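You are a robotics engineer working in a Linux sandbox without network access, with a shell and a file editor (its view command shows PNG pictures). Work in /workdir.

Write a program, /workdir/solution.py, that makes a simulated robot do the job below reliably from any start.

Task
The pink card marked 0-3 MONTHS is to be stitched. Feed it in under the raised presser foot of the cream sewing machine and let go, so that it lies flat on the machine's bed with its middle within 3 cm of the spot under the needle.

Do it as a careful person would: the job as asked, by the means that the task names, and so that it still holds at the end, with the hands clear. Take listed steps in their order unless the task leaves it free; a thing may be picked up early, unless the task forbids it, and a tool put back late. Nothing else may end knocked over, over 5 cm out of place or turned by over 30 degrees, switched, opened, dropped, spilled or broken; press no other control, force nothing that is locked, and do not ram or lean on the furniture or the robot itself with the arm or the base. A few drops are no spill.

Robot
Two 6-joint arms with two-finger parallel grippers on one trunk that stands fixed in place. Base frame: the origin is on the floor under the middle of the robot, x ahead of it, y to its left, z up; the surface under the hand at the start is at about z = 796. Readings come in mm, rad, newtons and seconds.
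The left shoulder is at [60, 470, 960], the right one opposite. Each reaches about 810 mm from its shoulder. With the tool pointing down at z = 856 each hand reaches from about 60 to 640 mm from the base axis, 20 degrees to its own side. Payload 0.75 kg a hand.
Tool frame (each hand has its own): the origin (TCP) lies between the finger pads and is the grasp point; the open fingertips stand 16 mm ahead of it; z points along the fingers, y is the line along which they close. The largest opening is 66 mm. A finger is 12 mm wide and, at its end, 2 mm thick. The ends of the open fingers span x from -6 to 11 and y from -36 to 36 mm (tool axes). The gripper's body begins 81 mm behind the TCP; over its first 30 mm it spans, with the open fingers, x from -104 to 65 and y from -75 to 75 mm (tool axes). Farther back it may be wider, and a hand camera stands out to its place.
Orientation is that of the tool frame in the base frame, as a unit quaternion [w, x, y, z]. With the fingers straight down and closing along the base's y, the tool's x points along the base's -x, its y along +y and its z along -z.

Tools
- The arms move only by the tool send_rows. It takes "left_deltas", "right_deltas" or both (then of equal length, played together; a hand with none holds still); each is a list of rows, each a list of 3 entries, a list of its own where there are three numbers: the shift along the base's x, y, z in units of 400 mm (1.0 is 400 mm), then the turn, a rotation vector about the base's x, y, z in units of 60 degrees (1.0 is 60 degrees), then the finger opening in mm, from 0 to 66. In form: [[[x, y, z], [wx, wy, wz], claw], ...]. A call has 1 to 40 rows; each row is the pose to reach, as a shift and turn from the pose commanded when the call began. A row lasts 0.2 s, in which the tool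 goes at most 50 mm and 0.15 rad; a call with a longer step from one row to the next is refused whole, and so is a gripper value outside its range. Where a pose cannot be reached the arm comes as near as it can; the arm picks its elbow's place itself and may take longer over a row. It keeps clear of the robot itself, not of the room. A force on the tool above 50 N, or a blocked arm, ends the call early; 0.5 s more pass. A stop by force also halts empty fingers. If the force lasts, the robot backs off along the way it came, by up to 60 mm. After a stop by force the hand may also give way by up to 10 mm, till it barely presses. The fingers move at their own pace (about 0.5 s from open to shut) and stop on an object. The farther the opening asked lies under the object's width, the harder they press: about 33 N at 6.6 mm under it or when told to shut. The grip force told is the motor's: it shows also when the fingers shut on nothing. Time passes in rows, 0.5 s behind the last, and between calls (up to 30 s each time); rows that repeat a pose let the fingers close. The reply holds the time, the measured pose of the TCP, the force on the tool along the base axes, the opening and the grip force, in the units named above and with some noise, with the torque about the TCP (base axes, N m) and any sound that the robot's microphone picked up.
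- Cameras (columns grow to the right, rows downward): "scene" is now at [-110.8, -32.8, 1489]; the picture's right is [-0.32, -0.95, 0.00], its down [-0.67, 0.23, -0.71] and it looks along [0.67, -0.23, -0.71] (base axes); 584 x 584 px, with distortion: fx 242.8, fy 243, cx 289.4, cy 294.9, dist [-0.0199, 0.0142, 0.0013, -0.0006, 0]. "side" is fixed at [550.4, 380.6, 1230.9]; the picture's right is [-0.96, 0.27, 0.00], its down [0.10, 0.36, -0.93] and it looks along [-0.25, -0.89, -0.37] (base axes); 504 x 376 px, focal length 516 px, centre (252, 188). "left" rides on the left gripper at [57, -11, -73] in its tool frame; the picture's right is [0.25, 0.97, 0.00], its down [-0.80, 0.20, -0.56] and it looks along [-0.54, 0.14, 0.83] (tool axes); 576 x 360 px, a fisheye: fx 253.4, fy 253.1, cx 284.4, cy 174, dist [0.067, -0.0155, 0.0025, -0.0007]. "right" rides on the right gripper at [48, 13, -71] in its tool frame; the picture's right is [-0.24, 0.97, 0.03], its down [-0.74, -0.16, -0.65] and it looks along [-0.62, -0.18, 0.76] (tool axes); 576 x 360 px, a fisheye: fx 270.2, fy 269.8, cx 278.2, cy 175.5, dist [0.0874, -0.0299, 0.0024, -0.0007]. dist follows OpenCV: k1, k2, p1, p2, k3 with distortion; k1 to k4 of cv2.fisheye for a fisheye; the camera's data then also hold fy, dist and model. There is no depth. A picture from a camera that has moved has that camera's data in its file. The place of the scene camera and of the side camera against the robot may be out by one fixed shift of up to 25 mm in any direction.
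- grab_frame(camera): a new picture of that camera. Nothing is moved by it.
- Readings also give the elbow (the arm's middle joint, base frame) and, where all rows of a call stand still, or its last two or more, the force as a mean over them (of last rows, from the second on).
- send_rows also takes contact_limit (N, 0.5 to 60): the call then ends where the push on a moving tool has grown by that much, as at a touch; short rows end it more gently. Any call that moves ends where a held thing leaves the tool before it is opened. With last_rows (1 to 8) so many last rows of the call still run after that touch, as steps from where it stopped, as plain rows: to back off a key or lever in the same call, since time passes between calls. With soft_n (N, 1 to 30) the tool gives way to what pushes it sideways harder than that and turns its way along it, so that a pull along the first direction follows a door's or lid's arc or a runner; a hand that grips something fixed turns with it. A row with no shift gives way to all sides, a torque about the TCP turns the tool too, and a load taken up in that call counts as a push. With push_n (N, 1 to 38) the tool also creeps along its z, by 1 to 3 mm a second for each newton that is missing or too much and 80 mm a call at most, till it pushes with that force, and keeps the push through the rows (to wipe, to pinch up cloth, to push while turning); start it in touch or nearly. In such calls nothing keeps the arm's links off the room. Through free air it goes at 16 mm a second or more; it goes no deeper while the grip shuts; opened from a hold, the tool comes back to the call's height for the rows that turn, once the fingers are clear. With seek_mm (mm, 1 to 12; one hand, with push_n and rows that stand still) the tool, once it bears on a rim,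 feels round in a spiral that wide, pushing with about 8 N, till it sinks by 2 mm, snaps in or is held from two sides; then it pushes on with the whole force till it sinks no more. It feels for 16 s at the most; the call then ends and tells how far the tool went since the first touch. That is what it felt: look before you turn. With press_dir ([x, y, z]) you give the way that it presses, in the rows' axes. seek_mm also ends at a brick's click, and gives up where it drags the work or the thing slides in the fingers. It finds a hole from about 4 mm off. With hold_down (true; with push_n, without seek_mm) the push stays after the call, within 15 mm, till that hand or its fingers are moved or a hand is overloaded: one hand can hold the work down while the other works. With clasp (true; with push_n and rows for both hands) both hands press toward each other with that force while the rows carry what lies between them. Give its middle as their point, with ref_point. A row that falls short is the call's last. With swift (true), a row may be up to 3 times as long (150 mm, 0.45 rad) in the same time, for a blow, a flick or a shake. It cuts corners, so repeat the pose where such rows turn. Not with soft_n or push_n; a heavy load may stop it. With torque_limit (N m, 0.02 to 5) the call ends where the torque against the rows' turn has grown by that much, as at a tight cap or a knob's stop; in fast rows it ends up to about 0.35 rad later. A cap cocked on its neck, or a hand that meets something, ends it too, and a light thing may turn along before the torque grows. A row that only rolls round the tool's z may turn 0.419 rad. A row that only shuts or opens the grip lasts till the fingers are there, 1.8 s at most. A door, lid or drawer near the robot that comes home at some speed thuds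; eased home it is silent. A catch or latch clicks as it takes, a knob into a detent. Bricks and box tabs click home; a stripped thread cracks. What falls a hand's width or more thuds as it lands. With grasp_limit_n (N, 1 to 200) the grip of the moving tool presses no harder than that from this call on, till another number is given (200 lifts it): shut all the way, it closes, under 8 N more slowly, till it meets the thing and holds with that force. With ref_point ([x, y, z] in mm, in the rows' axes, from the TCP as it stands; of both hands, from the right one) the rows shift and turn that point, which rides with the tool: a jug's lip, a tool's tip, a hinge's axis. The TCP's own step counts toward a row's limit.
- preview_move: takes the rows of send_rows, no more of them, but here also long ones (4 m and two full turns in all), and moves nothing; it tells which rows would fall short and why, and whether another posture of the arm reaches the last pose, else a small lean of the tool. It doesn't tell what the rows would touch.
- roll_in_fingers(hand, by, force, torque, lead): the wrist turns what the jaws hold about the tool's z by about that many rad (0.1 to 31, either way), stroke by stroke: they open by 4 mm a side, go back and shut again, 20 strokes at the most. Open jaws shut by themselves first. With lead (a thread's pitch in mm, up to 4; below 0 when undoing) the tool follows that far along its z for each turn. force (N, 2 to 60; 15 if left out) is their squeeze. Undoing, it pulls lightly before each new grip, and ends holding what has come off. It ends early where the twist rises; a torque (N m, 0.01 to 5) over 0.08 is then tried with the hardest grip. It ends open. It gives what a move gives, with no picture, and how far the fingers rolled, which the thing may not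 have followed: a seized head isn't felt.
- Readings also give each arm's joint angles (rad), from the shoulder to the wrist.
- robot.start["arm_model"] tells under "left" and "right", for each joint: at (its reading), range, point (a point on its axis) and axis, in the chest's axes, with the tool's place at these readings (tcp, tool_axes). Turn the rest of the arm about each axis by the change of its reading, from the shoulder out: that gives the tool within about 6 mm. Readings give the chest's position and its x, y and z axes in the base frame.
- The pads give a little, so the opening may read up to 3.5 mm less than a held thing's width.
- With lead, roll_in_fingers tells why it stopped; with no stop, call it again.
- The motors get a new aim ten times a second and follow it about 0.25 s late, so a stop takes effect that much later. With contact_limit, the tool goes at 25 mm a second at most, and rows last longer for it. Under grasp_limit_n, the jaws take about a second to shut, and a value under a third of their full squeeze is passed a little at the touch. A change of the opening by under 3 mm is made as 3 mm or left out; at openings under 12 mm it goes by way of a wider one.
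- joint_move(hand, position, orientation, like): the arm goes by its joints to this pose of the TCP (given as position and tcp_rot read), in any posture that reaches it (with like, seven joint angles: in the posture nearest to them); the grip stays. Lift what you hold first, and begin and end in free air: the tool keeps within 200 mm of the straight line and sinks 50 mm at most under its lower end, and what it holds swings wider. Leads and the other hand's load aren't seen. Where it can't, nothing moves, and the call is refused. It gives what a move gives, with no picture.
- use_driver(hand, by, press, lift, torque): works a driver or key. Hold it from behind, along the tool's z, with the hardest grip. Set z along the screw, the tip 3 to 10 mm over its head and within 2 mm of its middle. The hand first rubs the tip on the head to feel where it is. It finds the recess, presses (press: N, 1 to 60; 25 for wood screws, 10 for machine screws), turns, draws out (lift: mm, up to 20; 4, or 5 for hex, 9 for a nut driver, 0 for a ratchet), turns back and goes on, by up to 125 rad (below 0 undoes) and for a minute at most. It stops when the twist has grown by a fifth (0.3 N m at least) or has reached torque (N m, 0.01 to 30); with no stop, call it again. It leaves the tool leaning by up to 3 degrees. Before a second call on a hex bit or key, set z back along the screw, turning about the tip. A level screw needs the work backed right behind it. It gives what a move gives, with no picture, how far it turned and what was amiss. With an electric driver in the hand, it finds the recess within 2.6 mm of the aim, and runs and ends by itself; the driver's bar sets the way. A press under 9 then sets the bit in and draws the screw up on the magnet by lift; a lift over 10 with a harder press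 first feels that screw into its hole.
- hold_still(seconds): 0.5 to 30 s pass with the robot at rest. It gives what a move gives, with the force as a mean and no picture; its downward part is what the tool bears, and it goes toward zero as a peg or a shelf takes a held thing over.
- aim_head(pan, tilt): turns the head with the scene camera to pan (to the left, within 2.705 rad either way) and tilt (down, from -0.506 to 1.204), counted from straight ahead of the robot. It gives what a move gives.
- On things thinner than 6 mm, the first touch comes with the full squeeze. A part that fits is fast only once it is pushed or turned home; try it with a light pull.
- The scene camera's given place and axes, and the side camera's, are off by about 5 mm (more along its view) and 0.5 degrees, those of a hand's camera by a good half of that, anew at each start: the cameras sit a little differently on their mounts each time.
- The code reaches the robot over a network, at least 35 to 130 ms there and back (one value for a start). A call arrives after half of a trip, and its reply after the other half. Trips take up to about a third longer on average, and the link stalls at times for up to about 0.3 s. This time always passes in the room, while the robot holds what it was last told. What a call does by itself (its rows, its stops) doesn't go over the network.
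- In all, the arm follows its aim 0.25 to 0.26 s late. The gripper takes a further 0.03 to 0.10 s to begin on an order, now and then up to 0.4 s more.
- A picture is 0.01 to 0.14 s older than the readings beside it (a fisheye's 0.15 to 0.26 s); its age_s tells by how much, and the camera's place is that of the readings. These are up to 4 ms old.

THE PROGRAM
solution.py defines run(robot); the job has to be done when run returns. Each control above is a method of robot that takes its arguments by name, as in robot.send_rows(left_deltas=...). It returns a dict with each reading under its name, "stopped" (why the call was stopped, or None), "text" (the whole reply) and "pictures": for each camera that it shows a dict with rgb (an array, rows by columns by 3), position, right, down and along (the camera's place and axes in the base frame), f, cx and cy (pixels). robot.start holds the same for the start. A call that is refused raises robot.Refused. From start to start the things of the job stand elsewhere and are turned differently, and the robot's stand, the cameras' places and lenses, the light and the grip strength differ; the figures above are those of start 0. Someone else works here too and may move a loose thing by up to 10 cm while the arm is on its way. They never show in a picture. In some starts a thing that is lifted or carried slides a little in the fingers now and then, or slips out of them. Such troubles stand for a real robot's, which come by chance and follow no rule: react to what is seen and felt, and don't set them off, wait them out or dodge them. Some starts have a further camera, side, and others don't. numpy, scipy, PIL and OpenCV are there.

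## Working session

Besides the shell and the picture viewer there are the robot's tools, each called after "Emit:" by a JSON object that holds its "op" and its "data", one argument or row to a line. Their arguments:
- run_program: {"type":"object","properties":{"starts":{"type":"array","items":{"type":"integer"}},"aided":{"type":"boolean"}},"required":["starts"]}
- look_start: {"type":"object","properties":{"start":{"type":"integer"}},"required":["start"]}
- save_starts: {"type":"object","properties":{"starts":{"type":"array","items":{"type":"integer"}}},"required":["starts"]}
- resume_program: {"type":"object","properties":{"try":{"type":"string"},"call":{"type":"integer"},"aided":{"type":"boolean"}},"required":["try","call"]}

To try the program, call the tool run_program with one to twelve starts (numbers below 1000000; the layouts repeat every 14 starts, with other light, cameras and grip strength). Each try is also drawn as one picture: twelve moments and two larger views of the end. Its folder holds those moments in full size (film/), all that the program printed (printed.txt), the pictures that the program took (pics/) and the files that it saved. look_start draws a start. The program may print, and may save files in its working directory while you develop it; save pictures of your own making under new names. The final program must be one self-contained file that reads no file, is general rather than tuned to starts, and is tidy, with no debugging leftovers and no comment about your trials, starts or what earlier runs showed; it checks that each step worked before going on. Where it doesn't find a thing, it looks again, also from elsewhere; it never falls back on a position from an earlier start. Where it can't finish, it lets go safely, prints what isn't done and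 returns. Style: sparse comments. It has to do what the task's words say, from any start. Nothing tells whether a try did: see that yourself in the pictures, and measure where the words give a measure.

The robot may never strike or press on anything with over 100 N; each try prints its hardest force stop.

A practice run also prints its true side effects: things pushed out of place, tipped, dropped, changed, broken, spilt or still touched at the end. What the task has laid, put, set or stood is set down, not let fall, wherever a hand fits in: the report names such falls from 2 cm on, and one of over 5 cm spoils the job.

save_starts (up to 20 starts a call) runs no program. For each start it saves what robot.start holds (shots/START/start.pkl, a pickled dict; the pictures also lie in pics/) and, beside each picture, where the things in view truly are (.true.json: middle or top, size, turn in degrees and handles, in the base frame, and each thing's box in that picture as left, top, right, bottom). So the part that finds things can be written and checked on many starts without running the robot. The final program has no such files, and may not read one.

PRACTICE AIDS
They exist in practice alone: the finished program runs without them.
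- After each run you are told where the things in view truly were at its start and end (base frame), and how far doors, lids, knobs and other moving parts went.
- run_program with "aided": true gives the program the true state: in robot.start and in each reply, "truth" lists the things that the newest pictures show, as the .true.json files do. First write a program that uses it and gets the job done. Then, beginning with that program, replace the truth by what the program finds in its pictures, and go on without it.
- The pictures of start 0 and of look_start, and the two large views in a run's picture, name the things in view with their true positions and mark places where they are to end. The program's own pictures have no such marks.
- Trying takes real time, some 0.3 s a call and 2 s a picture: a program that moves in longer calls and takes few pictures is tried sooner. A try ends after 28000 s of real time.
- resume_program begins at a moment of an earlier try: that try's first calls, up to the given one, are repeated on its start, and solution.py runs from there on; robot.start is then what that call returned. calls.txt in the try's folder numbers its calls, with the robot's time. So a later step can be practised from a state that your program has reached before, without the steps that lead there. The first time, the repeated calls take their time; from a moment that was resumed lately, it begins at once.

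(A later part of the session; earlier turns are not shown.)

```bash
cd /workdir/dev; cat p5_job.py
```

```text
# ---------------------------------------------------------------- the job

HEAD_AIMS = [(-0.3, 0.75), (-0.55, 0.7), (0.1, 0.7), (-0.3, 0.95), (-0.9, 0.75), (0.6, 0.75)]


class Job:
    def __init__(self, robot):
        self.robot, self.readings = robot, dict(robot.start)
        self.arms = [Arm(robot, side, self.readings) for side in ("right", "left")]
        self.room = Room(np.array(robot.start["pictures"]["scene"]["position"], float), 1.0)
        self.eye_shift, self.surveyed = np.zeros(3), False
        self.card = self.card_view = self.leaning = None
        self.setbacks = self.strokes = 0
        self.follows = {False: 1.0, True: 1.0}      # how well the card goes with a finger on it, off and on the bed

    def planner(self):
        return Planner(self.arms, self.room, self.setbacks)

    def view(self, camera="scene"):
        view = View(self.robot.grab_frame(camera=camera)["pictures"][camera])
        return view.moved(self.eye_shift) if camera == "scene" else view

    def park(self, arm):
        arm.back_out()
        rest = arm.rest_joints()
        if self.room.machine is None:
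            arm.travel(np.r_[arm.joints()[0], rest[1:]], self.room)
        arm.travel(rest, self.room.with_card(self.card))

    def clear_hands(self):
        for arm in self.arms:
            self.park(arm)

    def bring(self, arm, joints):
        self.park(self.arms[arm is self.arms[0]])
        arm.back_out()
        arm.travel(joints, self.room.with_card(self.card))

    def map_room(self, view, z, scale, near):
        """Find the card near this place at height z, the bench's edge and the machine; True if all are there."""
        cards = [card for fit, card, _ in find_cards(view, z, scale)
                 if fit.score > 0.75 and np.linalg.norm(card.origin - near) < 150 and has_print(view, card, scale)]
        bench = cards and find_bench(view, cards[0])
        machine = bench and find_machine(view, bench, scale)
        if not machine or machine.local(cards[0].origin)[0] > 200:
            return False
        self.room = Room(view.origin, scale, bench, machine, find_posts(view, bench, machine, scale))
        self.card, self.card_view = cards[0], view
        return True

    def first_map(self):
        """Look round till card, bench and machine are in one picture, which is returned."""
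        for pan, tilt in HEAD_AIMS[self.setbacks % 2:]:
            self.robot.aim_head(pan=pan, tilt=tilt)
            view, tried = self.view(), []
            for _, card, size in find_cards(view, 860, 1.06, free_size=True):
                if sum(np.linalg.norm(card.origin - place) < 50 for place in tried) < 2:
                    tried.append(card.origin)
                    ratio = size / (view.origin[2] - 860)
                    scale = ratio * view.origin[2] / (1 + BENCH_HEIGHT * ratio)
                    if self.map_room(view, BENCH_HEIGHT * scale, scale, card.origin):
                        return view
        raise Setback("the card, the bench's edge and the sewing machine were not all found")

    def survey(self):
        """Map the room with the head, then tie that map to the arms by a hand's look at the card."""
        view = self.first_map()
        plan = self.planner().look(self.card)
        if plan is None:
            raise Setback("the card is out of reach")
        arm, card = plan[0], self.card.origin
        self.look_at_card(*plan)
        shift, z, scale = reconcile(view.origin, card, self.room.scale, -arm.shift, card - arm.camera())
        if not self.map_room(view.moved(shift), z, scale, card):
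            raise Setback("the head's and the hand's pictures do not agree")
        self.eye_shift, self.surveyed = self.eye_shift + shift, True

    def see_card(self, view):
        """(score, place) of the card as the head sees it lie on the bench or the bed."""
        room, found = self.room, []
        for frame in (room.bench, room.machine):
            for fit, card, _ in find_cards(view, frame.origin[2] + CARD_THICK / 2, room.scale, guess=self.card):
                over_bed = room.inside_bed(view.on_level(view.pixels(card.origin), room.machine.origin[2])) > -8
                expected = over_bed or np.linalg.norm(card.origin - self.card.origin) < 130
                if (over_bed == (frame is room.machine) and -20 < room.inside_bench(card.origin) < 450 * room.scale
                        and fit.score > (0.55 if expected else 0.75)):
                    found.append((fit.score, card))
        return max(found, key=lambda f: f[0], default=(0, None))

    def locate_card(self):
        room = self.room
        for aim in [None] + HEAD_AIMS[1:] + HEAD_AIMS[:1]:
            if aim:
                self.robot.aim_head(pan=aim[0], tilt=aim[1])
            view, self.leaning = self.view(), None
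            score, card = self.see_card(view)
            if score < 0.9:
                rival, corners = find_leaning(view, room.machine, room.scale)
                if rival > max(score + 0.1, 0.6):
                    middle = np.r_[corners.mean(0)[:2], room.bench.origin[2]]
                    card, self.leaning = Place(middle, heading(corners[0] - corners[1])), corners
            if card:
                self.card, self.card_view = card, view
                self.update_room(view)
                return
        raise Setback("the card is not seen on the bench or the bed")

    def update_room(self, view):
        """Note where the machine and the other standing things are now."""
        room = self.room
        machine = None if room.on_bed(self.card) else find_machine(view, room.bench, room.scale)
        if machine is None or np.linalg.norm(machine.origin - room.machine.origin) < 10:
            machine = room.machine
        posts = find_posts(view, room.bench, machine, room.scale)
        self.room = Room(room.eye, room.scale, room.bench, machine, posts or room.posts)

    def check_card(self):
        """Make sure that what the head sees of the card is still within its outline."""
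        if self.leaning is None and strayed_share(self.card_view, self.view(), self.card, self.room.scale) > 0.04:
            raise Setback("the card has been moved")

    def gauge(self, arm, joints, method):
        """Bring the arm to these joints and gauge its hand; if that keeps failing, its last gauge stands."""
        self.bring(arm, joints)
        try:
            method(arm)
        except Setback:
            if self.setbacks < 3:
                raise

    def look_at_card(self, arm, joints):
        self.gauge(arm, joints, self.gauge_on_card)
        self.check_card()

    def gauge_on_card(self, arm):
        """Learn from the hand's camera how the hand stands to the card."""
        view, card, scale = self.view(arm.side), self.card, self.room.scale
        spread = 10 if self.surveyed else 20

        def fits(contour):
            box, length, _ = flat_box(view, contour, card.origin[2])
            return np.linalg.norm(box.origin - card.origin) < 200 and 50 < length < 300

        fits = [arm.fit_error(view, *rim, card.world(rectangle(CARD * scale)), spread, CARD_THICK)
                for rim in pink_rims(view, fits)]
        fit = max(fits, key=lambda f: f.score, default=None)
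        if fit is None or fit.score < 0.55:
            raise Setback("the hand's camera does not show the card")
        if np.linalg.norm(fit.x[:3]) > 3.5 * spread or np.linalg.norm(fit.x[3:]) > 12:
            raise Setback("the card is no longer where it was seen")
        arm.shift, arm.twist = fit.x[:3], turn_by(fit.x[3:])

    def gauge_on_plate(self, arm):
        """Learn from the hand's camera how the hand stands to the needle plate."""
        view, machine, scale = self.view(arm.side), self.room.machine, self.room.scale
        view.rgb = cv2.morphologyEx(view.rgb, cv2.MORPH_CLOSE, cv2.getStructuringElement(cv2.MORPH_ELLIPSE, (9, 9)))
        levels = [Place(machine.origin + rise * UP, machine.yaw) for rise in range(-35, 36, 7)]
        contrast, seen = max((find_plate(view, level, scale, 45, range(-9, 10, 3)) for level in levels),
                             key=lambda found: found[0])
        rim = plate_rim(view, seen, scale, 6.0)
        for _ in range(2):
            if contrast < 0.5 or len(rim) < 30:
                raise Setback("the hand's camera does not show the needle plate")
            fit = arm.fit_error(view, rim, 1.0, plate_corners(machine, scale), 10)
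            rim = plate_rim(view.moved(fit.x[:3], fit.x[3:], arm.read_pose()[0]), machine, scale, 3.0)
        if fit.score < 0.35 or np.linalg.norm(fit.x[:3]) > 45 or np.linalg.norm(fit.x[3:]) > 12:
            raise Setback("the needle plate is not where it was seen")
        arm.shift, arm.twist = fit.x[:3], turn_by(fit.x[3:])

    def gauge_at_machine(self, arm, feed):
        """The hand's shift and twist at the machine, from a look at the plate and a touch on the bed."""
        self.gauge(arm, feed["joints"], self.gauge_on_plate)
        arm.set_fingers([0])
        arm.press_down(feed["touch"], 0, lag=5)
        (point, axes), expected = arm.pose(), feed["touch"]
        arm.shift = arm.shift + UP * (expected[0] - point + TIP * (expected[1] - axes)[:, 2])
        arm.back_out()
        return arm.shift, arm.twist

    def stroke(self, plan):
        """Set a fingertip down and draw it along."""
        if plan is None:
            raise Setback("no hand can slide the card from where it is")
        arm, width, on_bed = plan["arm"], plan["width"], self.room.on_bed(self.card)
        if self.leaning is None:
            self.look_at_card(arm, plan["joints"])
        else:
            self.bring(arm, plan["joints"])
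        arm.set_fingers([width])
        arm.press_down(plan["press"], width, lag=3.3 if on_bed else 6)
        self.check_card()
        point, axes = arm.pose()
        self.strokes += 1
        # A single pad draws the card only as long as it rests on it lightly.
        manner = dict(step=4) if on_bed else dict(step=10, push_n=3, press_dir=[0, 0, -1])
        arm.follow([(point + plan["stroke"], axes)], width, **manner)
        self.card = plan["end"]

    def slide(self, goal):
        """Move the card toward the goal with one stroke, and see how far it went."""
        room, before, on_bed = self.room, self.card, self.room.on_bed(self.card)
        plan = self.planner().slide(before, goal, self.follows[on_bed])
        self.stroke(plan)
        self.clear_hands()
        self.locate_card()
        if plan["on_face"]:
            gone = (self.card.origin - before.origin) @ unit(plan["stroke"])
            self.follows[on_bed] = np.clip(gone / np.linalg.norm(plan["stroke"]), 0.2, 1)
        if room.apart(self.card, plan["end"]) > 0.7 * room.apart(before, plan["end"]):
            raise Setback("the card did not follow the finger")

    def scoop(self, arm, grasp):
        """Take the overhanging end of the card by its faces."""
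        high, low, poses = grasp["high"], grasp["low"], grasp["scoop"]
        arm.follow([high], 66)
        arm.way_out = [high[0] - poses[0][0]]
        arm.reach(low, 66, step=12)
        self.check_card()
        arm.way_out = [low[0] - poses[0][0], high[0] - low[0]]
        arm.reach(poses[0], 66, step=10)
        self.check_card()
        try:
            arm.trace(poses[1:] + poses[-1:] * 2, grasp["widths"][1:] + [0, 0])
        except Setback:
            self.undo_scoop(arm, grasp)
            raise

    def undo_scoop(self, arm, grasp):
        poses, widths = grasp["scoop"], grasp["widths"]
        done = sum(width >= arm.width() for width in widths)
        arm.way_out = [grasp["low"][0] - poses[0][0], grasp["high"][0] - grasp["low"][0]]
        arm.trace(poses[:done][::-1], widths[:done][::-1])

    def put_back(self, arm, grasp, way):
        """Retrace the way and lay the card down where it was taken."""
        first = grasp["scoop"][-1]
        gone = np.linalg.norm(arm.pose()[0] - first[0])
        arm.follow([pose for pose in way[:0:-1] if np.linalg.norm(pose[0] - first[0]) < gone] + way[:1], 0, step=15)
        arm.reach(first, 0, step=8)
        self.undo_scoop(arm, grasp)

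    def holds_card(self, arm):
        return 0.15 < arm.width() < 8 or pink_at_fingers(self.view(arm.side), arm.read_pose())

    def see_held(self, arm, held):
        """The card's place in the fingers, as far as the head can see it."""
        if not self.holds_card(arm):
            raise Setback("the card is not in the fingers")
        return find_held(self.view(), arm, held, self.room.scale) or held

    def take_and_feed(self, grasp):
        arm, feed, held = self.arms[0], grasp["feed"], grasp["held"]
        at_machine = self.gauge_at_machine(arm, feed)
        self.look_at_card(arm, grasp["joints"])
        at_bench = arm.shift, arm.twist
        self.scoop(arm, grasp)
        self.strokes, arm.way_out = 0, []
        *way, over = carry_poses(self.room, grasp, feed)
        try:
            arm.follow(way, 0, step=15)
            held = self.see_held(arm, held)
            arm.shift, arm.twist = at_machine
            arm.reach(over, 0, step=20, within=5)
            way.append(over)
            held = self.see_held(arm, held)
            feed = self.planner().feed(held, feed["yaw"], arm.joints())[1] or feed
            arm.reach(feed["before"], 0, step=12)
            arm.way_out = [feed["before"][0] - feed["fed"][0]]
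            arm.reach(feed["fed"], 0, step=10, within=4)
        except Setback:
            if self.holds_card(arm):
                arm.shift, arm.twist = at_bench
                self.put_back(arm, grasp, way)
            self.card = Place([*arm.pose()[0][:2], self.card.origin[2]], self.card.yaw)
            raise
        self.let_go(arm, feed)

    def let_go(self, arm, feed):
        """Open, tilt the lower finger into a ramp and draw it out from under the card."""
        self.card, poses, widths = feed["card"], feed["shed"], feed["widths"]
        for _ in range(4):
            opening = np.maximum(np.repeat(np.linspace(8, SHED_WIDTH, 4), 2), arm.width())
            try:
                arm.set_fingers(opening[:1])
                arm.trace(between(arm.pose(), poses[0], len(opening)), opening)
                arm.trace(poses, widths)
            except Setback:
                nearest = np.argmin([np.linalg.norm(point - arm.pose()[0]) for point, _ in poses])
                first = min(nearest + 2, len(poses) - 1)
                poses, widths = [raised(pose, 3) for pose in poses[first:]], widths[first:]
            else:
                arm.way_out = [40 * UP]
                return
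        raise Setback("the fingers could not be drawn out from under the card")

    def off_needle(self):
        return np.linalg.norm(self.room.machine.local(self.card.origin)[:2])

    def step(self):
        """Do whatever the card's place calls for next; True when the job is done."""
        self.clear_hands()
        if self.surveyed:
            self.locate_card()
        else:
            self.survey()
        card, planner = self.card, self.planner()
        if self.leaning is not None:
            self.stroke(planner.lay_flat(card, self.leaning))
            return False
        if self.room.on_bed(card):
            goal = Place(self.room.machine.world(AIM), card.yaw)
            if self.room.apart(card, goal) <= min(13 + self.strokes + self.setbacks, 17):
                return True
            self.slide(goal)
            return False
        places = [(1.5 + 0.3 * self.strokes + cost, place) for cost, place in planner.edge_places(card)]
        grasp = planner.take([(0, card)] + places)
        if grasp is None:
            raise Setback("there is no place at the bench's edge from which the card can be fed")
        if grasp["card"] is card:
            self.take_and_feed(grasp)
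        else:
            self.slide(planner.way_to_edge(card, grasp["card"], self.follows[False]))
        return False


def run(robot):
    job = Job(robot)
    for _ in range(36):
        try:
            if job.step():
                print(f"Done: the card lies on the bed, its middle {job.off_needle():.0f} mm from the needle.")
                return
            job.setbacks = 0
        except Setback as setback:
            print(f"Setback: {setback}.")
            job.setbacks += 1
            if job.setbacks > 8:
                break
    try:
        job.clear_hands()
    except Setback as setback:
        print(f"The hands could not be cleared: {setback}.")
    print("Not done: the card does not lie under the needle.")
```

```bash
cd /workdir/dev; cat p4_plan.py
```

```text
# ---------------------------------------------------------------- the room and the plans

AIM = np.array([0.0, 8.0, 0.0])     # from the needle, a little toward the bed's open end
SHED_WIDTH = 22.0                   # the opening with which the card is let go


class Room:
    """What has been seen: bench, machine and other standing things, and the shared scale."""

    def __init__(self, eye, scale, bench=None, machine=None, posts=()):
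        self.eye, self.scale, self.bench, self.machine, self.posts = eye, scale, bench, machine, posts
        base = Place([0, 0, 0], 0)
        boxes = [(base, 1, [-220, -605, DECK_TOP - 60], [DECK_FRONT, 605, DECK_TOP]),
                 (base, 1, [-220, -70, DECK_TOP], [-70, 70, 1600])]
        boxes += [(base, 1, [0, y - 60, DECK_TOP], [120, y + 60, 985]) for y in (-470, 470)]
        if bench:
            boxes.append((bench, scale, [0, -1500, -37], [700, 1500, 0]))
            boxes.append((bench, scale, [35, -1500, -300], [700, 1500, 0]))
            boxes += [(post, scale, [-35, -35, 0], [35, 35, 135]) for post in posts]
        if machine:
            parts = [([-BED_FRONT, -295, -BED_HEIGHT], [92, BED_LEFT, 0]),      # bed
                     (HEAD_MIDDLE - HEAD, HEAD_MIDDLE + HEAD),
                     ([-55, -34, 105], [-35, 14, 160]),                         # tension dial
                     ([-65, 30, 105], [26, 64, 141]),                           # foot lever, with room to spare
                     ([-42, -295, 112], [58, 0, 232]),                          # arm
                     ([-70, -295, 0], [75, -175, 232]),                         # column
                     ([-13, -10, 21], [22, 10, 27]),                            # presser foot
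                     ([-4, -4, 21], [20, 4, 80])]                               # needle and bar
            boxes += [(machine, scale, low, high) for low, high in parts]
        self.boxes = [(Place(frame.world(np.add(high, low) / 2 * size), frame.yaw), np.subtract(high, low) / 2 * size)
                      for frame, size, low, high in boxes]

    def with_card(self, card):
        room = copy.copy(self)
        room.boxes = self.boxes + ([(card, np.r_[CARD * self.scale, 3])] if card else [])
        return room

    def distance(self, points):
        return np.min([box_distance(frame.local(points), half) for frame, half in self.boxes], 0)

    def inside_bed(self, points):
        """How far points lie inside the bed's sides."""
        u, v, _ = np.moveaxis(self.machine.local(points), -1, 0) / self.scale
        return np.min([u + BED_FRONT, 92 - u, BED_LEFT - v, v + 175], 0) * self.scale

    def from_foot(self, point):
        """How far a point lies from the presser foot, seen from above."""
        return box_distance(self.machine.local(point)[:2] / self.scale - [4.5, 0], [17.5, 10]) * self.scale

    def inside_bench(self, points):
        return self.bench.local(points)[..., 0]

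    def inside_card(self, card, points):
        return -box_distance(card.local(points)[..., :2], CARD * self.scale)

    def on_bed(self, card):
        return card.origin[2] > self.machine.origin[2] - 10

    def card_rim(self, card):
        return card.world([(*(CARD * p * self.scale), 0) for p in itertools.product((-1, 0, 1), repeat=2) if any(p)])

    def in_the_way(self, card):
        """Whether something stands where the card would lie."""
        return self.distance(self.card_rim(card) + 8 * UP).min() < 0

    def apart(self, card, goal):
        """How far the card is from the goal; on the bench its heading counts too."""
        turn = 0 if self.on_bed(goal) else wrap(card.yaw - goal.yaw, 180)
        return np.linalg.norm([*(card.origin - goal.origin)[:2], 1.5 * turn])


def on_lower_tip(tip, axes, width):
    """The pose that has the lower finger's tip at this point."""
    return tip - axes @ [0, -width / 2, TIP], axes


def grasp_poses(room, card, tip, yaw, pitch):
    """The lower finger comes in under the overhang and tilts the card up while the jaws shut."""
    axes, ahead, slope = tool_axes(yaw, pitch, 90), turn_z(yaw)[:, 0], np.radians(pitch)
    beyond = ((room.card_rim(card) - tip) @ ahead).max()
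    overlap = np.sum(room.inside_card(card, tip - np.arange(40)[:, None] * ahead) > 0)
    rises = np.linspace(-max(15, overlap * np.tan(slope) + 3), beyond * np.sin(slope) + 2, 12)
    tilts = np.arcsin(np.maximum(rises + overlap * np.sin(slope), 0) / (beyond + overlap))
    tips = tip + np.outer(rises, UP) + np.outer(1.15 * (beyond + overlap) * (1 - np.cos(tilts)), ahead)
    widths = np.linspace(66, 0, 12).tolist()
    scoop = [on_lower_tip(point, axes, width) for point, width in zip(tips, widths)]
    return dict(card=card, yaw=yaw, held=Place(Place(tip, yaw).local(card.origin), card.yaw - yaw),
                look=(card.origin + axes @ [14, 62, -118], axes),
                high=(scoop[0][0] - 50 * ahead + 22 * UP, axes),
                low=(scoop[0][0] - 42 * ahead + 3 * UP, axes), scoop=scoop, widths=widths)


def shed_poses(room, tip, yaw, pitch):
    """Poses and openings that draw the lower finger out from under the card.

    It gets steeper as it comes clear of the machine's head, so that the card slides off it; past the bed's side it
    sinks, which sets down a card that still clings to its pad."""
    backs = np.arange(0.0, 240, 6)
    tips = tip - np.outer(backs + 4, turn_z(yaw)[:, 0])
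    past = backs - backs[np.argmax(room.inside_bed(tips) < -7)]
    sinks, pitches = np.clip(1.4 * past[past < 56], 0, 28), np.minimum(pitch + backs / 2.1, 42)
    widths = SHED_WIDTH + 1.2 * sinks
    return [on_lower_tip(point + (7 - sink) * UP, tool_axes(yaw, dip, 90), width)
            for point, sink, dip, width in zip(tips, sinks, pitches, widths)], widths


def feed_poses(room, held, yaw, short, pitch):
    """The card goes in under the foot, to so far short of the aim; the hand begins to leave it at this pitch.

    held is the card's place in a level frame at the fingertips that heads along the fingers."""
    machine, scale = room.machine, room.scale
    hand = Place([0, 0, 0], machine.yaw + yaw)
    ahead, middle = hand.axes[:, 0], hand.world(held.origin)
    card = Place(machine.world(AIM) - short * unit(middle), hand.yaw + held.yaw)
    tip, beyond = card.origin - middle, room.card_rim(held)[:, 0].max()
    axes = tool_axes(hand.yaw, min(np.degrees(np.arcsin(13 / beyond)), 15), 90)
    shed, widths = shed_poses(room, tip, hand.yaw, pitch)
    return dict(card=card, yaw=yaw, tip=tip, shed=shed, widths=widths,
                look=(machine.world([PLATE_BEHIND * scale, 0, 82]) - 125 * scale * ahead + 14 * axes[:, 0], axes),
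                touch=on_lower_tip(machine.world(AIM) - 44 * scale * ahead + 2 * UP, tool_axes(hand.yaw, 25, 90), 0),
                before=on_lower_tip(tip + 25 * UP - (beyond - held.origin[0] + 45 * scale) * ahead, axes, CARD_THICK),
                fed=on_lower_tip(tip + 15 * UP, axes, CARD_THICK))


def carry_poses(room, grasp, feed):
    """Up and in over the bench, then across to above the pose before the foot."""
    inward, (point, axes), over = room.bench.axes[:, 0], grasp["scoop"][-1], raised(feed["before"], 8)
    top = np.r_[(point + 35 * inward)[:2], over[0][2]]
    return [(point + 20 * UP + 15 * inward, axes), (top, tool_axes(grasp["yaw"], 12, 90)), over]


class Planner:
    """Picks among ways to do a step. With variety above 0 it also takes second-best ones."""

    def __init__(self, arms, room, variety):
        self.arms, self.room, self.variety = arms, room, variety
        self.random = np.random.default_rng(variety)

    def choose(self, options, rate):
        return cheapest([(cost + 1.5 * self.variety * self.random.random(), option) for cost, option in options], rate)

    def look(self, card):
        """An arm and its joints for a look at the card from well above it, or None."""
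        room = self.room
        options = [(abs(pitch - 60) / 15 + abs(turn) / 40 + (190 - away) / 40 + 4 * (arm.side == "left"),
                    (arm, tool_axes(heading(card.origin - arm.shoulder) + turn, pitch), away))
                   for arm, turn, pitch, away in itertools.product(self.arms, (-30, 0, 30), (45, 60, 75), (190, 150))]

        def rate(option):
            arm, axes, away = option
            pose = (card.origin + axes @ [0.25 * away, 0, -away], axes)
            cost, q = arm.rate([pose], 66, room, watched=room.card_rim(card))
            if q is None:
                return np.inf, None
            middles, radii, _ = arm.balls(q, 66)
            return cost + max(70 - (room.distance(middles) - radii).min(), 0) / 8, (arm, q[0])

        return self.choose(options, rate)[1]

    def drags(self, card, goal, follows):
        """(cost, spot, stroke, end place) for pressing on the card's face, which follows by that share."""
        room, shift = self.room, (goal.origin - card.origin) * [1, 1, 0]
        if room.on_bed(card):
            grid, inside, ample = (range(-50, 51, 5), range(-27, 28, 6)), room.inside_bed, 20
        else:
            grid, inside, ample = (range(-52, 53, 13), range(-26, 27, 13)), room.inside_bench, 32
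        for u, v, share in itertools.product(*grid, (1, 0.85, 0.7, 0.55, 0.4, 0.25)):
            spot, stroke = card.world([u * room.scale, v * room.scale, CARD_THICK / 2]), share * shift
            support = min(inside(spot), inside(spot + stroke))
            if support >= 13:
                cost = (u / 50) ** 2 + (v / 22) ** 2 + max(ample - support, 0) / 5
                yield cost, spot, stroke, Place(card.origin + follows * stroke, card.yaw)

    def shoves(self, card, goal):
        """(cost, spot, stroke, end place) for setting a fingertip down beside the card and pushing its edge."""
        room, half = self.room, np.r_[CARD * self.room.scale, 0]
        inside = room.inside_bed if room.on_bed(card) else room.inside_bench
        for side, offset, slant in itertools.product(range(0, 360, 90), np.linspace(-0.7, 0.7, 7), range(-24, 25, 12)):
            contact, way = turn_z(side) @ [-1, offset, 0] * half, turn_z(card.yaw + side + slant)[:, 0]
            start, end, ends = card.world(contact), card, []
            for length in range(3, 91, 3):
                yaw = end.yaw + np.degrees(3 * np.cross(end.axes @ contact, way)[2] / (contact @ contact + half @ half))
                end = Place(start + length * way - turn_z(yaw) @ contact, yaw)
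                strays = end.origin + np.outer([-0.4 * length, 0.4 * length], np.cross(UP, way))
                if abs(card.yaw + slant - yaw) > 35 or inside(strays).min() < 13:
                    break
                ends.append((room.apart(end, goal), length, end))
            if ends:
                _, length, end = min(ends)
                spot, stroke = start - 15 * way - CARD_THICK / 2 * UP, (length + 13) * way
                if inside(np.array([spot, spot + stroke])).min() > 13 and not room.in_the_way(end):
                    yield 2 + offset ** 2 + (slant / 30) ** 2, spot, stroke, end

    def tip_leans(self, arm, card, on_face):
        """(cost, tool axes, axes for the look before, touching point, opening) for working with the shut tips."""
        if self.room.on_bed(card):
            for yaw, pitch in itertools.product(range(-105, 46, 15), (28, 36, 45)):
                axes = tool_axes(self.room.machine.yaw + yaw, pitch, 90)
                yield (45 - pitch) / 8, axes, axes, [0, -2, TIP], 0
            return
        ahead = heading(card.origin - arm.shoulder)
        for turn, pitch in itertools.product(range(-40, 41, 20), (36, 43, 50, 58, 66, 73, 80)):
            yield (abs(turn) / 60 + abs(pitch - (73 if on_face else 58)) / 9, tool_axes(ahead + turn, pitch),
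                   tool_axes(ahead + turn, np.clip(pitch, 48, 66)), [11, 0, TIP], 0)

    def pad_leans(self):
        """The same for pressing with the upper finger's pad, while the lower finger hangs beside the bed."""
        for yaw, pitch in itertools.product(range(-105, 46, 15), (38, 45, 52)):
            axes = tool_axes(self.room.machine.yaw + yaw, pitch, 90)
            yield abs(pitch - 47) / 4 + (wrap(yaw, 90) / 30) ** 2, axes, axes, [0, 33, TIP], 66

    def slide(self, card, goal, follows):
        """A stroke that takes the card toward the goal, or None."""
        def useful(strokes):
            rated = [(self.room.apart(stroke[-1], goal) / self.room.apart(card, goal), stroke) for stroke in strokes]
            return [(stroke[0] + 18 * left, *stroke[1:]) for left, stroke in rated if left < 0.97]

        return self.stroke(card, useful(self.drags(card, goal, follows)), useful(self.shoves(card, goal)))

    def lay_flat(self, card, corners):
        """A stroke that pushes the foot of the leaning card sideways, so that it slips down, or None."""
        inward, shoves = card.axes[:, 0], []
        for (near, far), depth, slant in itertools.product((corners[1:3], corners[2:0:-1]), (18, 12, 6), (0.15, 0)):
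            way = unit(unit(far - near) - slant * inward)
            shoves.append(((18 - depth) / 3 - slant, near + depth * inward - 28 * way, 100 * way, card))
        return self.stroke(card, [], shoves)

    def stroke(self, card, drags, shoves):
        """The best of these strokes with an arm and a lean to go with it, or None."""
        room, options = self.room, []
        for arm, (on_face, strokes) in itertools.product(self.arms, ((True, drags), (False, shoves))):
            if np.linalg.norm(card.origin - arm.shoulder) < 860:
                leans = list(self.pad_leans() if on_face and room.on_bed(card) else self.tip_leans(arm, card, on_face))
                options += [(stroke[0] + lean[0] + 3 * (arm.side == "left"), (arm, on_face, *stroke[1:], *lean[1:]))
                            for stroke in strokes for lean in leans]

        def rate(option):
            arm, on_face, spot, stroke, end, axes, looking, touching, width = option
            lower_tip = spot + np.array([[-7, -width, 0], [7, -width, 0]]) @ axes.T
            if width and room.inside_bed(np.vstack([lower_tip, lower_tip + stroke])).max() > -8:
                return np.inf, None
            look = spot + looking @ [22, -15, -115] if room.on_bed(card) else card.origin + looking @ [12, 0, -110]
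            press = spot - axes @ touching
            points = [press + 20 * UP, press + stroke + 30 * UP, press + stroke, press + stroke / 2, press]
            cost, q = arm.rate([(look, looking)] + [(point, axes) for point in points], width, room,
                               watched=room.card_rim(card))
            return cost, q is not None and dict(arm=arm, joints=q[0], press=(press, axes), width=width,
                                                stroke=stroke, end=end, on_face=on_face)

        return self.choose(options, rate)[1]

    def feed(self, held, near=None, after=None):
        """(cost, feed) for laying the held card under the foot, with the hand heading near the given yaw."""
        room, options = self.room, []
        yaws = range(-90, 51, 10) if near is None else range(near - 20, near + 21, 10)
        shorts = (-4, 2, 8) if near is None else (-4, 2, 8, 16, 24, 32)
        for yaw, short, pitch in itertools.product(yaws, shorts, (34, 28, 22)):
            cost = (short + 4) / 4 + (34 - pitch) / 3 + (0 if near is None else abs(yaw - near) / 5)
            options.append((cost, (yaw, short, pitch)))

        def rate(option):
            feed = feed_poses(room, held, *option)
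            gap = room.from_foot(feed["tip"])
            if gap < 14:
                return np.inf, None
            poses = [feed["before"], feed["look"], raised(feed["touch"], 30), feed["touch"], raised(feed["fed"], 10)]
            poses += feed["shed"][::3] + feed["shed"][::-3] + [feed["before"]]
            cost, q = self.arms[0].rate(poses, SHED_WIDTH, room, after, fingers_free=False,
                                        watched=room.card_rim(feed["card"]) + feed["before"][0] - feed["fed"][0])
            return cost + max(22 - gap, 0) / 3, q is not None and dict(feed, joints=q[1])

        return self.choose(options, rate)

    def grips(self, card):
        """(cost, fingertips' place, turn) of the grips on what overhangs the bench's edge."""
        room = self.room
        for turn, across in itertools.product(range(-40, 71, 10), (0, -11, 11, -24, 24)):
            clear = room.inside_bench(card.origin) + 10 + 4 * abs(np.sin(np.radians(turn)))
            tips = card.origin + np.array([[-clear - out, across, 0] for out in range(0, 60, 2)]) @ room.bench.axes.T
            depths = room.inside_card(card, tips)
            first = np.argmax(depths <= 26)
            if depths[first] >= 13:
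                yield max(23 - depths[first], 0) / 1.3 + (turn / 50) ** 2 + abs(across) / 20, tips[first], turn

    def take(self, cards):
        """Of (cost, card place) pairs, the best one with a grasp and a feed to go with it, or None."""
        arm, room, feeds = self.arms[0], self.room, {}
        options = [(base + cost + (pitch - 10) / 7, (card, tip, room.bench.yaw + turn, pitch))
                   for base, card in cards for cost, tip, turn in self.grips(card) for pitch in (10, 15, 20, 26, 33)]

        def rate(option):
            grasp = grasp_poses(room, *option)
            held, scoop = grasp["held"], grasp["scoop"]
            cost, q = arm.rate([grasp["look"], grasp["high"], grasp["low"], scoop[0]], 66, room)
            if q is None:
                return np.inf, None
            key = (*np.round(held.origin / 4), round(held.yaw), q[-1, 4] > 0)
            if key not in feeds:
                feeds[key] = self.feed(held, after=q[-1])
            feed_cost, feed = feeds[key]
            if feed is None:
                return np.inf, None
            stops = scoop[-1:] + carry_poses(room, grasp, feed)
            way = stops[:1] + [p for a, b in zip(stops, stops[1:]) for p in between(a, b, rows_needed(a, b, 30, 0.2))]
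            carry_cost, carried = arm.rate(way, 3, room, after=q[-1])
            if carried is None or min(room.distance(in_fingers(p, room.card_rim(held))).min() for p in way[2:]) < 6:
                return np.inf, None
            return cost + feed_cost + carry_cost / 2, dict(grasp, joints=q[0], feed=feed)

        return self.choose(options, rate)[1]

    def edge_places(self, card):
        """(cost, place) for the places along the bench's edge to which the card could be slid."""
        room = self.room
        askew = wrap(card.yaw - room.bench.yaw, 180)
        turns = [(0, 0)] + [(2 + abs(askew) / 20, -askew)] * bool(abs(askew) > 15)
        for (cost, stay), (more, turn), along in itertools.product(((0, 17), (4, 13)), turns, range(-240, 601, 40)):
            shift = room.bench.axes @ [stay - room.inside_bench(card.origin), along, 0]
            place = Place(card.origin + shift, card.yaw + turn)
            if along <= 0 or room.machine.local(place.origin)[1] < 455 * room.scale:
                yield cost + more + abs(along) / 50, place

    def way_to_edge(self, card, place, follows):
        """The next goal on the way to that place: a card that has to be pushed along or turned keeps off the edge."""
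        bench = self.room.bench
        along, turn = abs((place.origin - card.origin) @ bench.axes[:, 1]), abs(wrap(place.yaw - card.yaw, 180))
        if turn > 15 or (follows < 0.6 and along > 30):
            return Place(place.origin + 45 * bench.axes[:, 0], place.yaw)
        return place
```

```bash
cd /workdir/dev; cat p3_arm.py
```

```text
# ---------------------------------------------------------------- arms

UPPER, FORE, HAND, CRANK = 305.85, 300.0, 199.8, 0.196
TIP = 16.0
SINK = 2.0                          # the step by which a hand feels its way down
LOWEST = np.array([-1.7, -1.4, 0.42, -2.85, -1.72, -2.85])
HIGHEST = np.array([1.7, 1.16, 2.58, 2.85, 2.05, 2.85])
LEVEL_TOOL = np.array([[0.0, 0, 1], [0, 1, 0], [-1, 0, 0]])


@functools.lru_cache(maxsize=None)
def tool_axes(yaw, pitch, roll=0):
    """Fingers heading along yaw and dipped by pitch; at roll 0 they close sideways, at 90 up and down."""
    return Rotation.from_euler("ZYX", [yaw, pitch, roll], degrees=True).as_matrix() @ LEVEL_TOOL


def raised(pose, height):
    return pose[0] + height * UP, pose[1]


def between(a, b, count):
    """So many poses along the straight way from pose a to pose b, without a."""
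    turn = Rotation.from_matrix(b[1] @ a[1].T).as_rotvec(degrees=True)
    return [(a[0] + (b[0] - a[0]) * t, turn_by(turn * t) @ a[1]) for t in np.arange(1, count + 1) / count]


def rows_needed(a, b, step, turn=0.13):
    angle = Rotation.from_matrix(b[1] @ a[1].T).magnitude()
    return int(np.ceil(max(np.linalg.norm(b[0] - a[0]) / step, angle / turn, 1)))


def in_range(path):
    return (path > LOWEST).all() and (path < HIGHEST).all()


def shaded(eye, sights, middles, radii):
    """Which lines of sight from the eye pass through one of the balls."""
    return (np.linalg.norm(np.cross(sights[:, None], middles - eye), axis=-1) < radii).any(1)


def cheapest(options, rate):
    """Of (cost, option) pairs, the (total, result) with the least cost plus rate(option)[0]."""
    best = (np.inf, None)
    for cost, option in sorted(options, key=lambda o: o[0]):
        if cost >= best[0]:
            break
        more, result = rate(option)
        if cost + more < best[0]:
            best = (cost + more, result)
    return best


class Arm:
    """One arm's model and motions. shift and twist say how far the hand truly is from its reading."""

    def __init__(self, robot, side, readings):
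        self.robot, self.side, self.readings = robot, side, readings
        self.sign = 1 if side == "right" else -1
        self.senses = np.array([self.sign, 1, 1, self.sign, 1, self.sign])
        self.shoulder = np.add(readings["chest position"], readings["arm_model"][side]["point"][1])
        self.way_out, self.backward = [], np.zeros(6, bool)
        self.shift, self.twist = np.zeros(3), np.eye(3)

    def read_pose(self):
        w, x, y, z = self.readings[self.side + "_tcp_rot"]
        return np.array(self.readings[self.side + "_position"], float), Rotation.from_quat([x, y, z, w]).as_matrix()

    def pose(self):
        position, axes = self.read_pose()
        return position + self.shift, self.twist @ axes

    def width(self):
        return float(np.clip(self.readings[self.side + "_width"], 0, 66))

    def camera(self):
        point, axes = self.pose()
        return point + axes @ [52, 0, -72]

    def fit_error(self, view, rim, trust, corners, spread, thick=0.0):
        """The shift and turn of the hand that make its camera see the corners on this rim."""
        point = self.read_pose()[0]
        offset = corners.mean(0) - flat_box(view, rim, corners[0, 2])[0].origin
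        return Outline(view, rim, trust, lambda x: point + (corners - x[:3] - point) @ turn_by(x[3:]),
                       [spread] * 3 + [3.5] * 3, thick, np.r_[offset, 0, 0, 0])

    def joints(self):
        angles = np.array(self.readings[self.side + "_joint angles"])
        return np.delete(angles, 2) * self.senses

    def chain(self, q):
        """Elbows, wrists, tool points and tool axes for rows of joint angles."""
        upper = Rotation.from_euler("ZY", np.c_[q[:, 0], q[:, 1] + CRANK])
        fore = Rotation.from_euler("ZY", np.c_[q[:, 0], q[:, 1] + q[:, 2] - np.pi / 2])
        axes = (fore * Rotation.from_euler("XYX", q[:, 3:])).as_matrix() @ LEVEL_TOOL
        elbow = self.shoulder + upper.apply([0, 0, UPPER])
        wrist = elbow + fore.apply([FORE, 0, 0])
        return elbow, wrist, wrist + HAND * axes[:, :, 2], axes

    def solve(self, poses, after=None):
        """Joint angles for the poses, with the wrist bent one way throughout (as in after, if given), or None."""
        points, axes = np.array([p[0] for p in poses]), np.array([p[1] for p in poses])
        wrist = points - HAND * axes[:, :, 2] - self.shoulder
        cos = ((wrist ** 2).sum(1) - UPPER ** 2 - FORE ** 2) / (2 * UPPER * FORE)
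        if np.abs(cos).max() >= 1:
            return None
        bend, waist = np.arccos(cos), np.arctan2(wrist[:, 1], wrist[:, 0])
        lean = np.arccos(unit(wrist)[:, 2]) - np.arctan2(FORE * np.sin(bend), UPPER + FORE * cos)
        m = Rotation.from_euler("ZY", np.c_[waist, lean + bend - np.pi / 2]).inv().as_matrix() @ axes @ LEVEL_TOOL.T
        paths = [np.c_[waist, lean - CRANK, bend + CRANK, np.arctan2(s * m[:, 1, 0], -s * m[:, 2, 0]),
                       s * np.arccos(np.clip(m[:, 0, 0], -1, 1)), np.arctan2(s * m[:, 0, 1], s * m[:, 0, 2])]
                 for s in (1, -1)]
        if after is not None:
            return paths[int(after[4] < 0)]
        return min(paths, key=lambda path: np.abs(path[:, 3]).max() + 9 * (not in_range(path)))

    def balls(self, q, width):
        """The arm as balls: their middles for each row of q, their radii, and which are on the fingers."""
        fingers = [(x * a, y * (width / 2 + b), z, r) for x in (-1, 1) for y in (-1, 1)
                   for a, b, z, r in ((6, 4, 0, 5), (12, 10, -25, 10), (19, 13, -52, 13))]
        rail = [(x, y, -93, 17) for x in (-9, 9) for y in (-63, -38, 38, 63)]
        body = [(-82, -8, -126, 30), (-82, 8, -126, 30), (58, 12 * self.sign, -80, 17),
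                (-5, 0, -116, 37), (0, 0, -160, 36), (0, 0, -200, 38)]
        tool = np.array(fingers + rail + body, float)
        elbow, wrist, point, axes = self.chain(q)
        links = [elbow + (wrist - elbow) * t for t in (0, 0.25, 0.45, 0.65, 0.83)]
        links += [elbow + (self.shoulder - elbow) * t for t in (0.2, 0.4, 0.6)]
        middles = np.concatenate([point[:, None] + tool[:, :3] @ axes.transpose(0, 2, 1), np.stack(links, 1)], 1)
        radii = np.r_[tool[:, 3], [36.0] * len(links)]
        return middles, radii, np.arange(len(radii)) < len(fingers)

    def hides(self, view, pixels):
        middles, radii, _ = self.balls(self.joints()[None], self.width())
        return shaded(view.origin, view.rays(pixels), middles[0] + self.shift, radii + 8)

    def rate(self, poses, width, room, after=None, watched=None, fingers_free=True):
        """(cost, joint path) of going through the poses; watched are points the head should see at the end."""
        q = self.solve(poses, after)
        if q is None or not in_range(q) or np.abs(q[:, 4]).min() < 0.15 or (np.abs(np.diff(q, axis=0)) > 1.4).any():
            return np.inf, None
        middles, radii, fingers = self.balls(q, width)
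        gaps = room.distance(middles) - radii
        gap = gaps[:, ~fingers].min()
        if gap < 7 or (fingers_free and gaps[:, fingers].min() < 1):
            return np.inf, None
        cost = (max(28 - gap, 0) / 7) ** 2 + 5 * max(0.8 - q[:, 2].min(), 0) + 8 * max(q[:, 2].max() - 2.35, 0)
        cost += 5 * max(0.3 - np.abs(q[:, 4]).min(), 0) + 5 * max(np.abs(q[:, 4]).max() - 1.45, 0)
        if watched is not None:
            cost += 4 * shaded(room.eye, unit(watched - room.eye), middles[-1], radii + 4).mean()
        return cost, q

    def slack(self, q):
        """How much farther each joint trails its command when it turns backward than when it turns forward."""
        wrist = self.chain(q[None])[1][0] - self.shoulder
        return np.array([5, 8 + 0.072 * np.hypot(*wrist[:2]), 15, 4, 6, 4]) / 1000

    def play(self, path, width, **options):
        """Run along a joint path from its first row, taking up the slack of each joint that reverses."""
        at = path[0]
        aims, widths = [at - self.backward * self.slack(at)], []
        for q, w in zip(path[1:], np.broadcast_to(width, len(path) - 1)):
            moves = np.abs(q - at) > 0.002
            backward = np.where(moves, q < at, self.backward)
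            if (backward != self.backward)[1:3].any():
                aims.append(at - backward * self.slack(at))
                widths.append(w)
            at, self.backward = np.where(moves, q, at), backward
            aims.append(at - backward * self.slack(at))
            widths.append(w)
        poses = list(zip(*self.chain(np.array(aims))[2:]))
        steps = [(*pose, float(w)) for a, b, w in zip(poses, poses[1:], widths)
                 for pose in between(a, b, rows_needed(a, b, 49, 0.148))]
        for first in range(0, len(steps), 40):
            start = steps[first - 1] if first else poses[0]
            rows = [[((p - start[0]) / 400).tolist(),
                     (Rotation.from_matrix(axes @ start[1].T).as_rotvec(degrees=True) / 60).tolist(), w]
                    for p, axes, w in steps[first:first + 40]]
            self.send(rows, **options)

    def call(self, control, **arguments):
        try:
            reply = control(**arguments)
        except self.robot.Refused as refusal:
            raise Setback(f"a move was refused: {refusal}") from refusal
        self.readings.update(reply)
        if reply["stopped"]:
            self.backward = np.zeros(6, bool)       # the command has dropped to the measured pose
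            raise Setback(f"a move ended early: {reply['stopped']}")

    def send(self, rows, **options):
        self.call(self.robot.send_rows, **{self.side + "_deltas": rows}, **options)

    def trace(self, poses, width, **options):
        """Go through the poses, one a row."""
        read = [(point - self.shift, self.twist.T @ axes) for point, axes in poses]
        path = self.solve([self.read_pose()] + read, self.joints())
        if path is None:
            raise Setback(f"a pose is out of the {self.side} arm's reach")
        self.play(path, width, **options)

    def follow(self, poses, width, step=25, **options):
        """Go along straight lines through the poses."""
        path = [self.pose()]
        for pose in poses:
            path += between(path[-1], pose, rows_needed(path[-1], pose, step))
        self.trace(path[1:], width, **options)

    def reach(self, pose, width, step=25, within=2.5):
        """Go straight to the pose and make up for what the soft joints lag."""
        for _ in range(3):
            self.follow([pose], width, step)
            miss = np.linalg.norm(self.pose()[0] - pose[0])
            if miss < within:
                return
            if miss > 22:
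                break
        if miss > 8:
            raise Setback(f"the {self.side} hand fell {miss:.0f} mm short")

    def set_fingers(self, widths):
        self.trace([self.pose()] * len(widths), widths)

    def press_down(self, pose, width, lag):
        """Sink onto what the fingers should meet at about this pose, till the hand stays lag mm behind its command."""
        point, axes = pose
        self.way_out = [-60 * axes[:, 2]]
        self.follow([(point + 20 * UP - 30 * axes[:, 2], axes)], width)
        self.reach(raised(pose, 20), width, step=12)
        self.way_out.insert(0, 32 * UP)
        self.follow([raised(pose, 12)], width, step=4)
        heights = [self.pose()[0][2]]
        while heights[-1] > point[2] - 25:
            self.send([[[0, 0, -SINK / 400], [0, 0, 0], width]])
            heights = heights[-5:] + [self.pose()[0][2]]
            if heights[-1] - heights[0] + SINK * (len(heights) - 1) >= lag:
                return
        raise Setback("the fingers found nothing to bear on")

    def back_out(self):
        """Leave the work by the shifts noted on the way in."""
        while self.way_out:
            point, axes = self.pose()
            self.follow([(point + self.way_out.pop(0), axes)], self.width(), step=20)

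    def travel(self, goal, room, width=66):
        """Go by the joints to goal, through the way point that keeps best clear of the room."""
        start, random = self.joints(), np.random.default_rng(0)
        if np.abs(goal - start).max() < 0.04:
            return

        def path_by(via, count):
            t = np.linspace(0, 1, count + 1)[:, None]
            return start + (goal - start) * t + 4 * t * (1 - t) * via

        ends = self.balls(np.array([start, goal]), width)[0]
        bulge = 0.15 * np.linalg.norm(ends[1] - ends[0], axis=1).max() * np.sin(np.linspace(0, np.pi, 31))

        def rate(via):
            q = path_by(via, 30)
            if (q < np.minimum(LOWEST, start) - 0.03).any() or (q > np.maximum(HIGHEST, start) + 0.03).any():
                return np.inf, None
            middles, radii, _ = self.balls(q, width)
            gap = (room.distance(middles) - radii).min(1)
            wanted = np.minimum(np.linspace(gap[0], gap[-1], 31) + bulge, 70)
            spare = gap.min() - min(gap[0], gap[-1], 25)
            return np.mean((np.maximum(wanted - gap, 0) / 18) ** 2) - min(spare, 0), (via, spare)

        vias = [np.zeros(6)] + [random.normal([0, -0.3, 0, 0, 0, 0], [0.2, 0.25, 0.3, 0.1, 0.3, 0.3]) * size
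                                for size in np.linspace(0.2, 1.5, 150)]
        _, found = cheapest([(2 * np.linalg.norm(via), via) for via in vias], rate)
        if found is None or found[1] < -15:
            raise Setback(f"no clear way for the {self.side} arm")
        for count in range(2, 120, 2):
            path = path_by(found[0], count)
            poses = list(zip(*self.chain(path)[2:]))
            if all(rows_needed(a, b, 40) == 1 for a, b in zip(poses, poses[1:])):
                break
        # Rows cannot take the wrist through its straight posture; that stretch is gone by the joints.
        straight = np.flatnonzero(np.abs(path[:, 4]) < 0.25)
        if np.abs(path[:, 4]).min() < 0.12:
            if straight[0] > 0:
                self.play(path[:straight[0] + 1], width)
            self.turn_joints(path[straight[-1]])
            path = np.vstack([self.joints(), path[straight[-1] + 1:]])
        self.play(np.vstack([path, goal]), width)
        if np.abs(self.joints() - goal).max() > 0.25:
            raise Setback(f"the {self.side} arm did not get to its posture")

    def turn_joints(self, q):
        _, _, points, axes = self.chain(q[None])
        x, y, z, w = Rotation.from_matrix(axes[0]).as_quat().tolist()
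        self.backward = q < self.joints()
        self.call(self.robot.joint_move, hand=self.side, position=points[0].tolist(), orientation=[w, x, y, z],
                  like=np.insert(q * self.senses, 2, 0).tolist())

    def rest_joints(self):
        return np.array([-0.75 * self.sign, -0.45, 1.45, 0.0, 1.85, 0.0])
```

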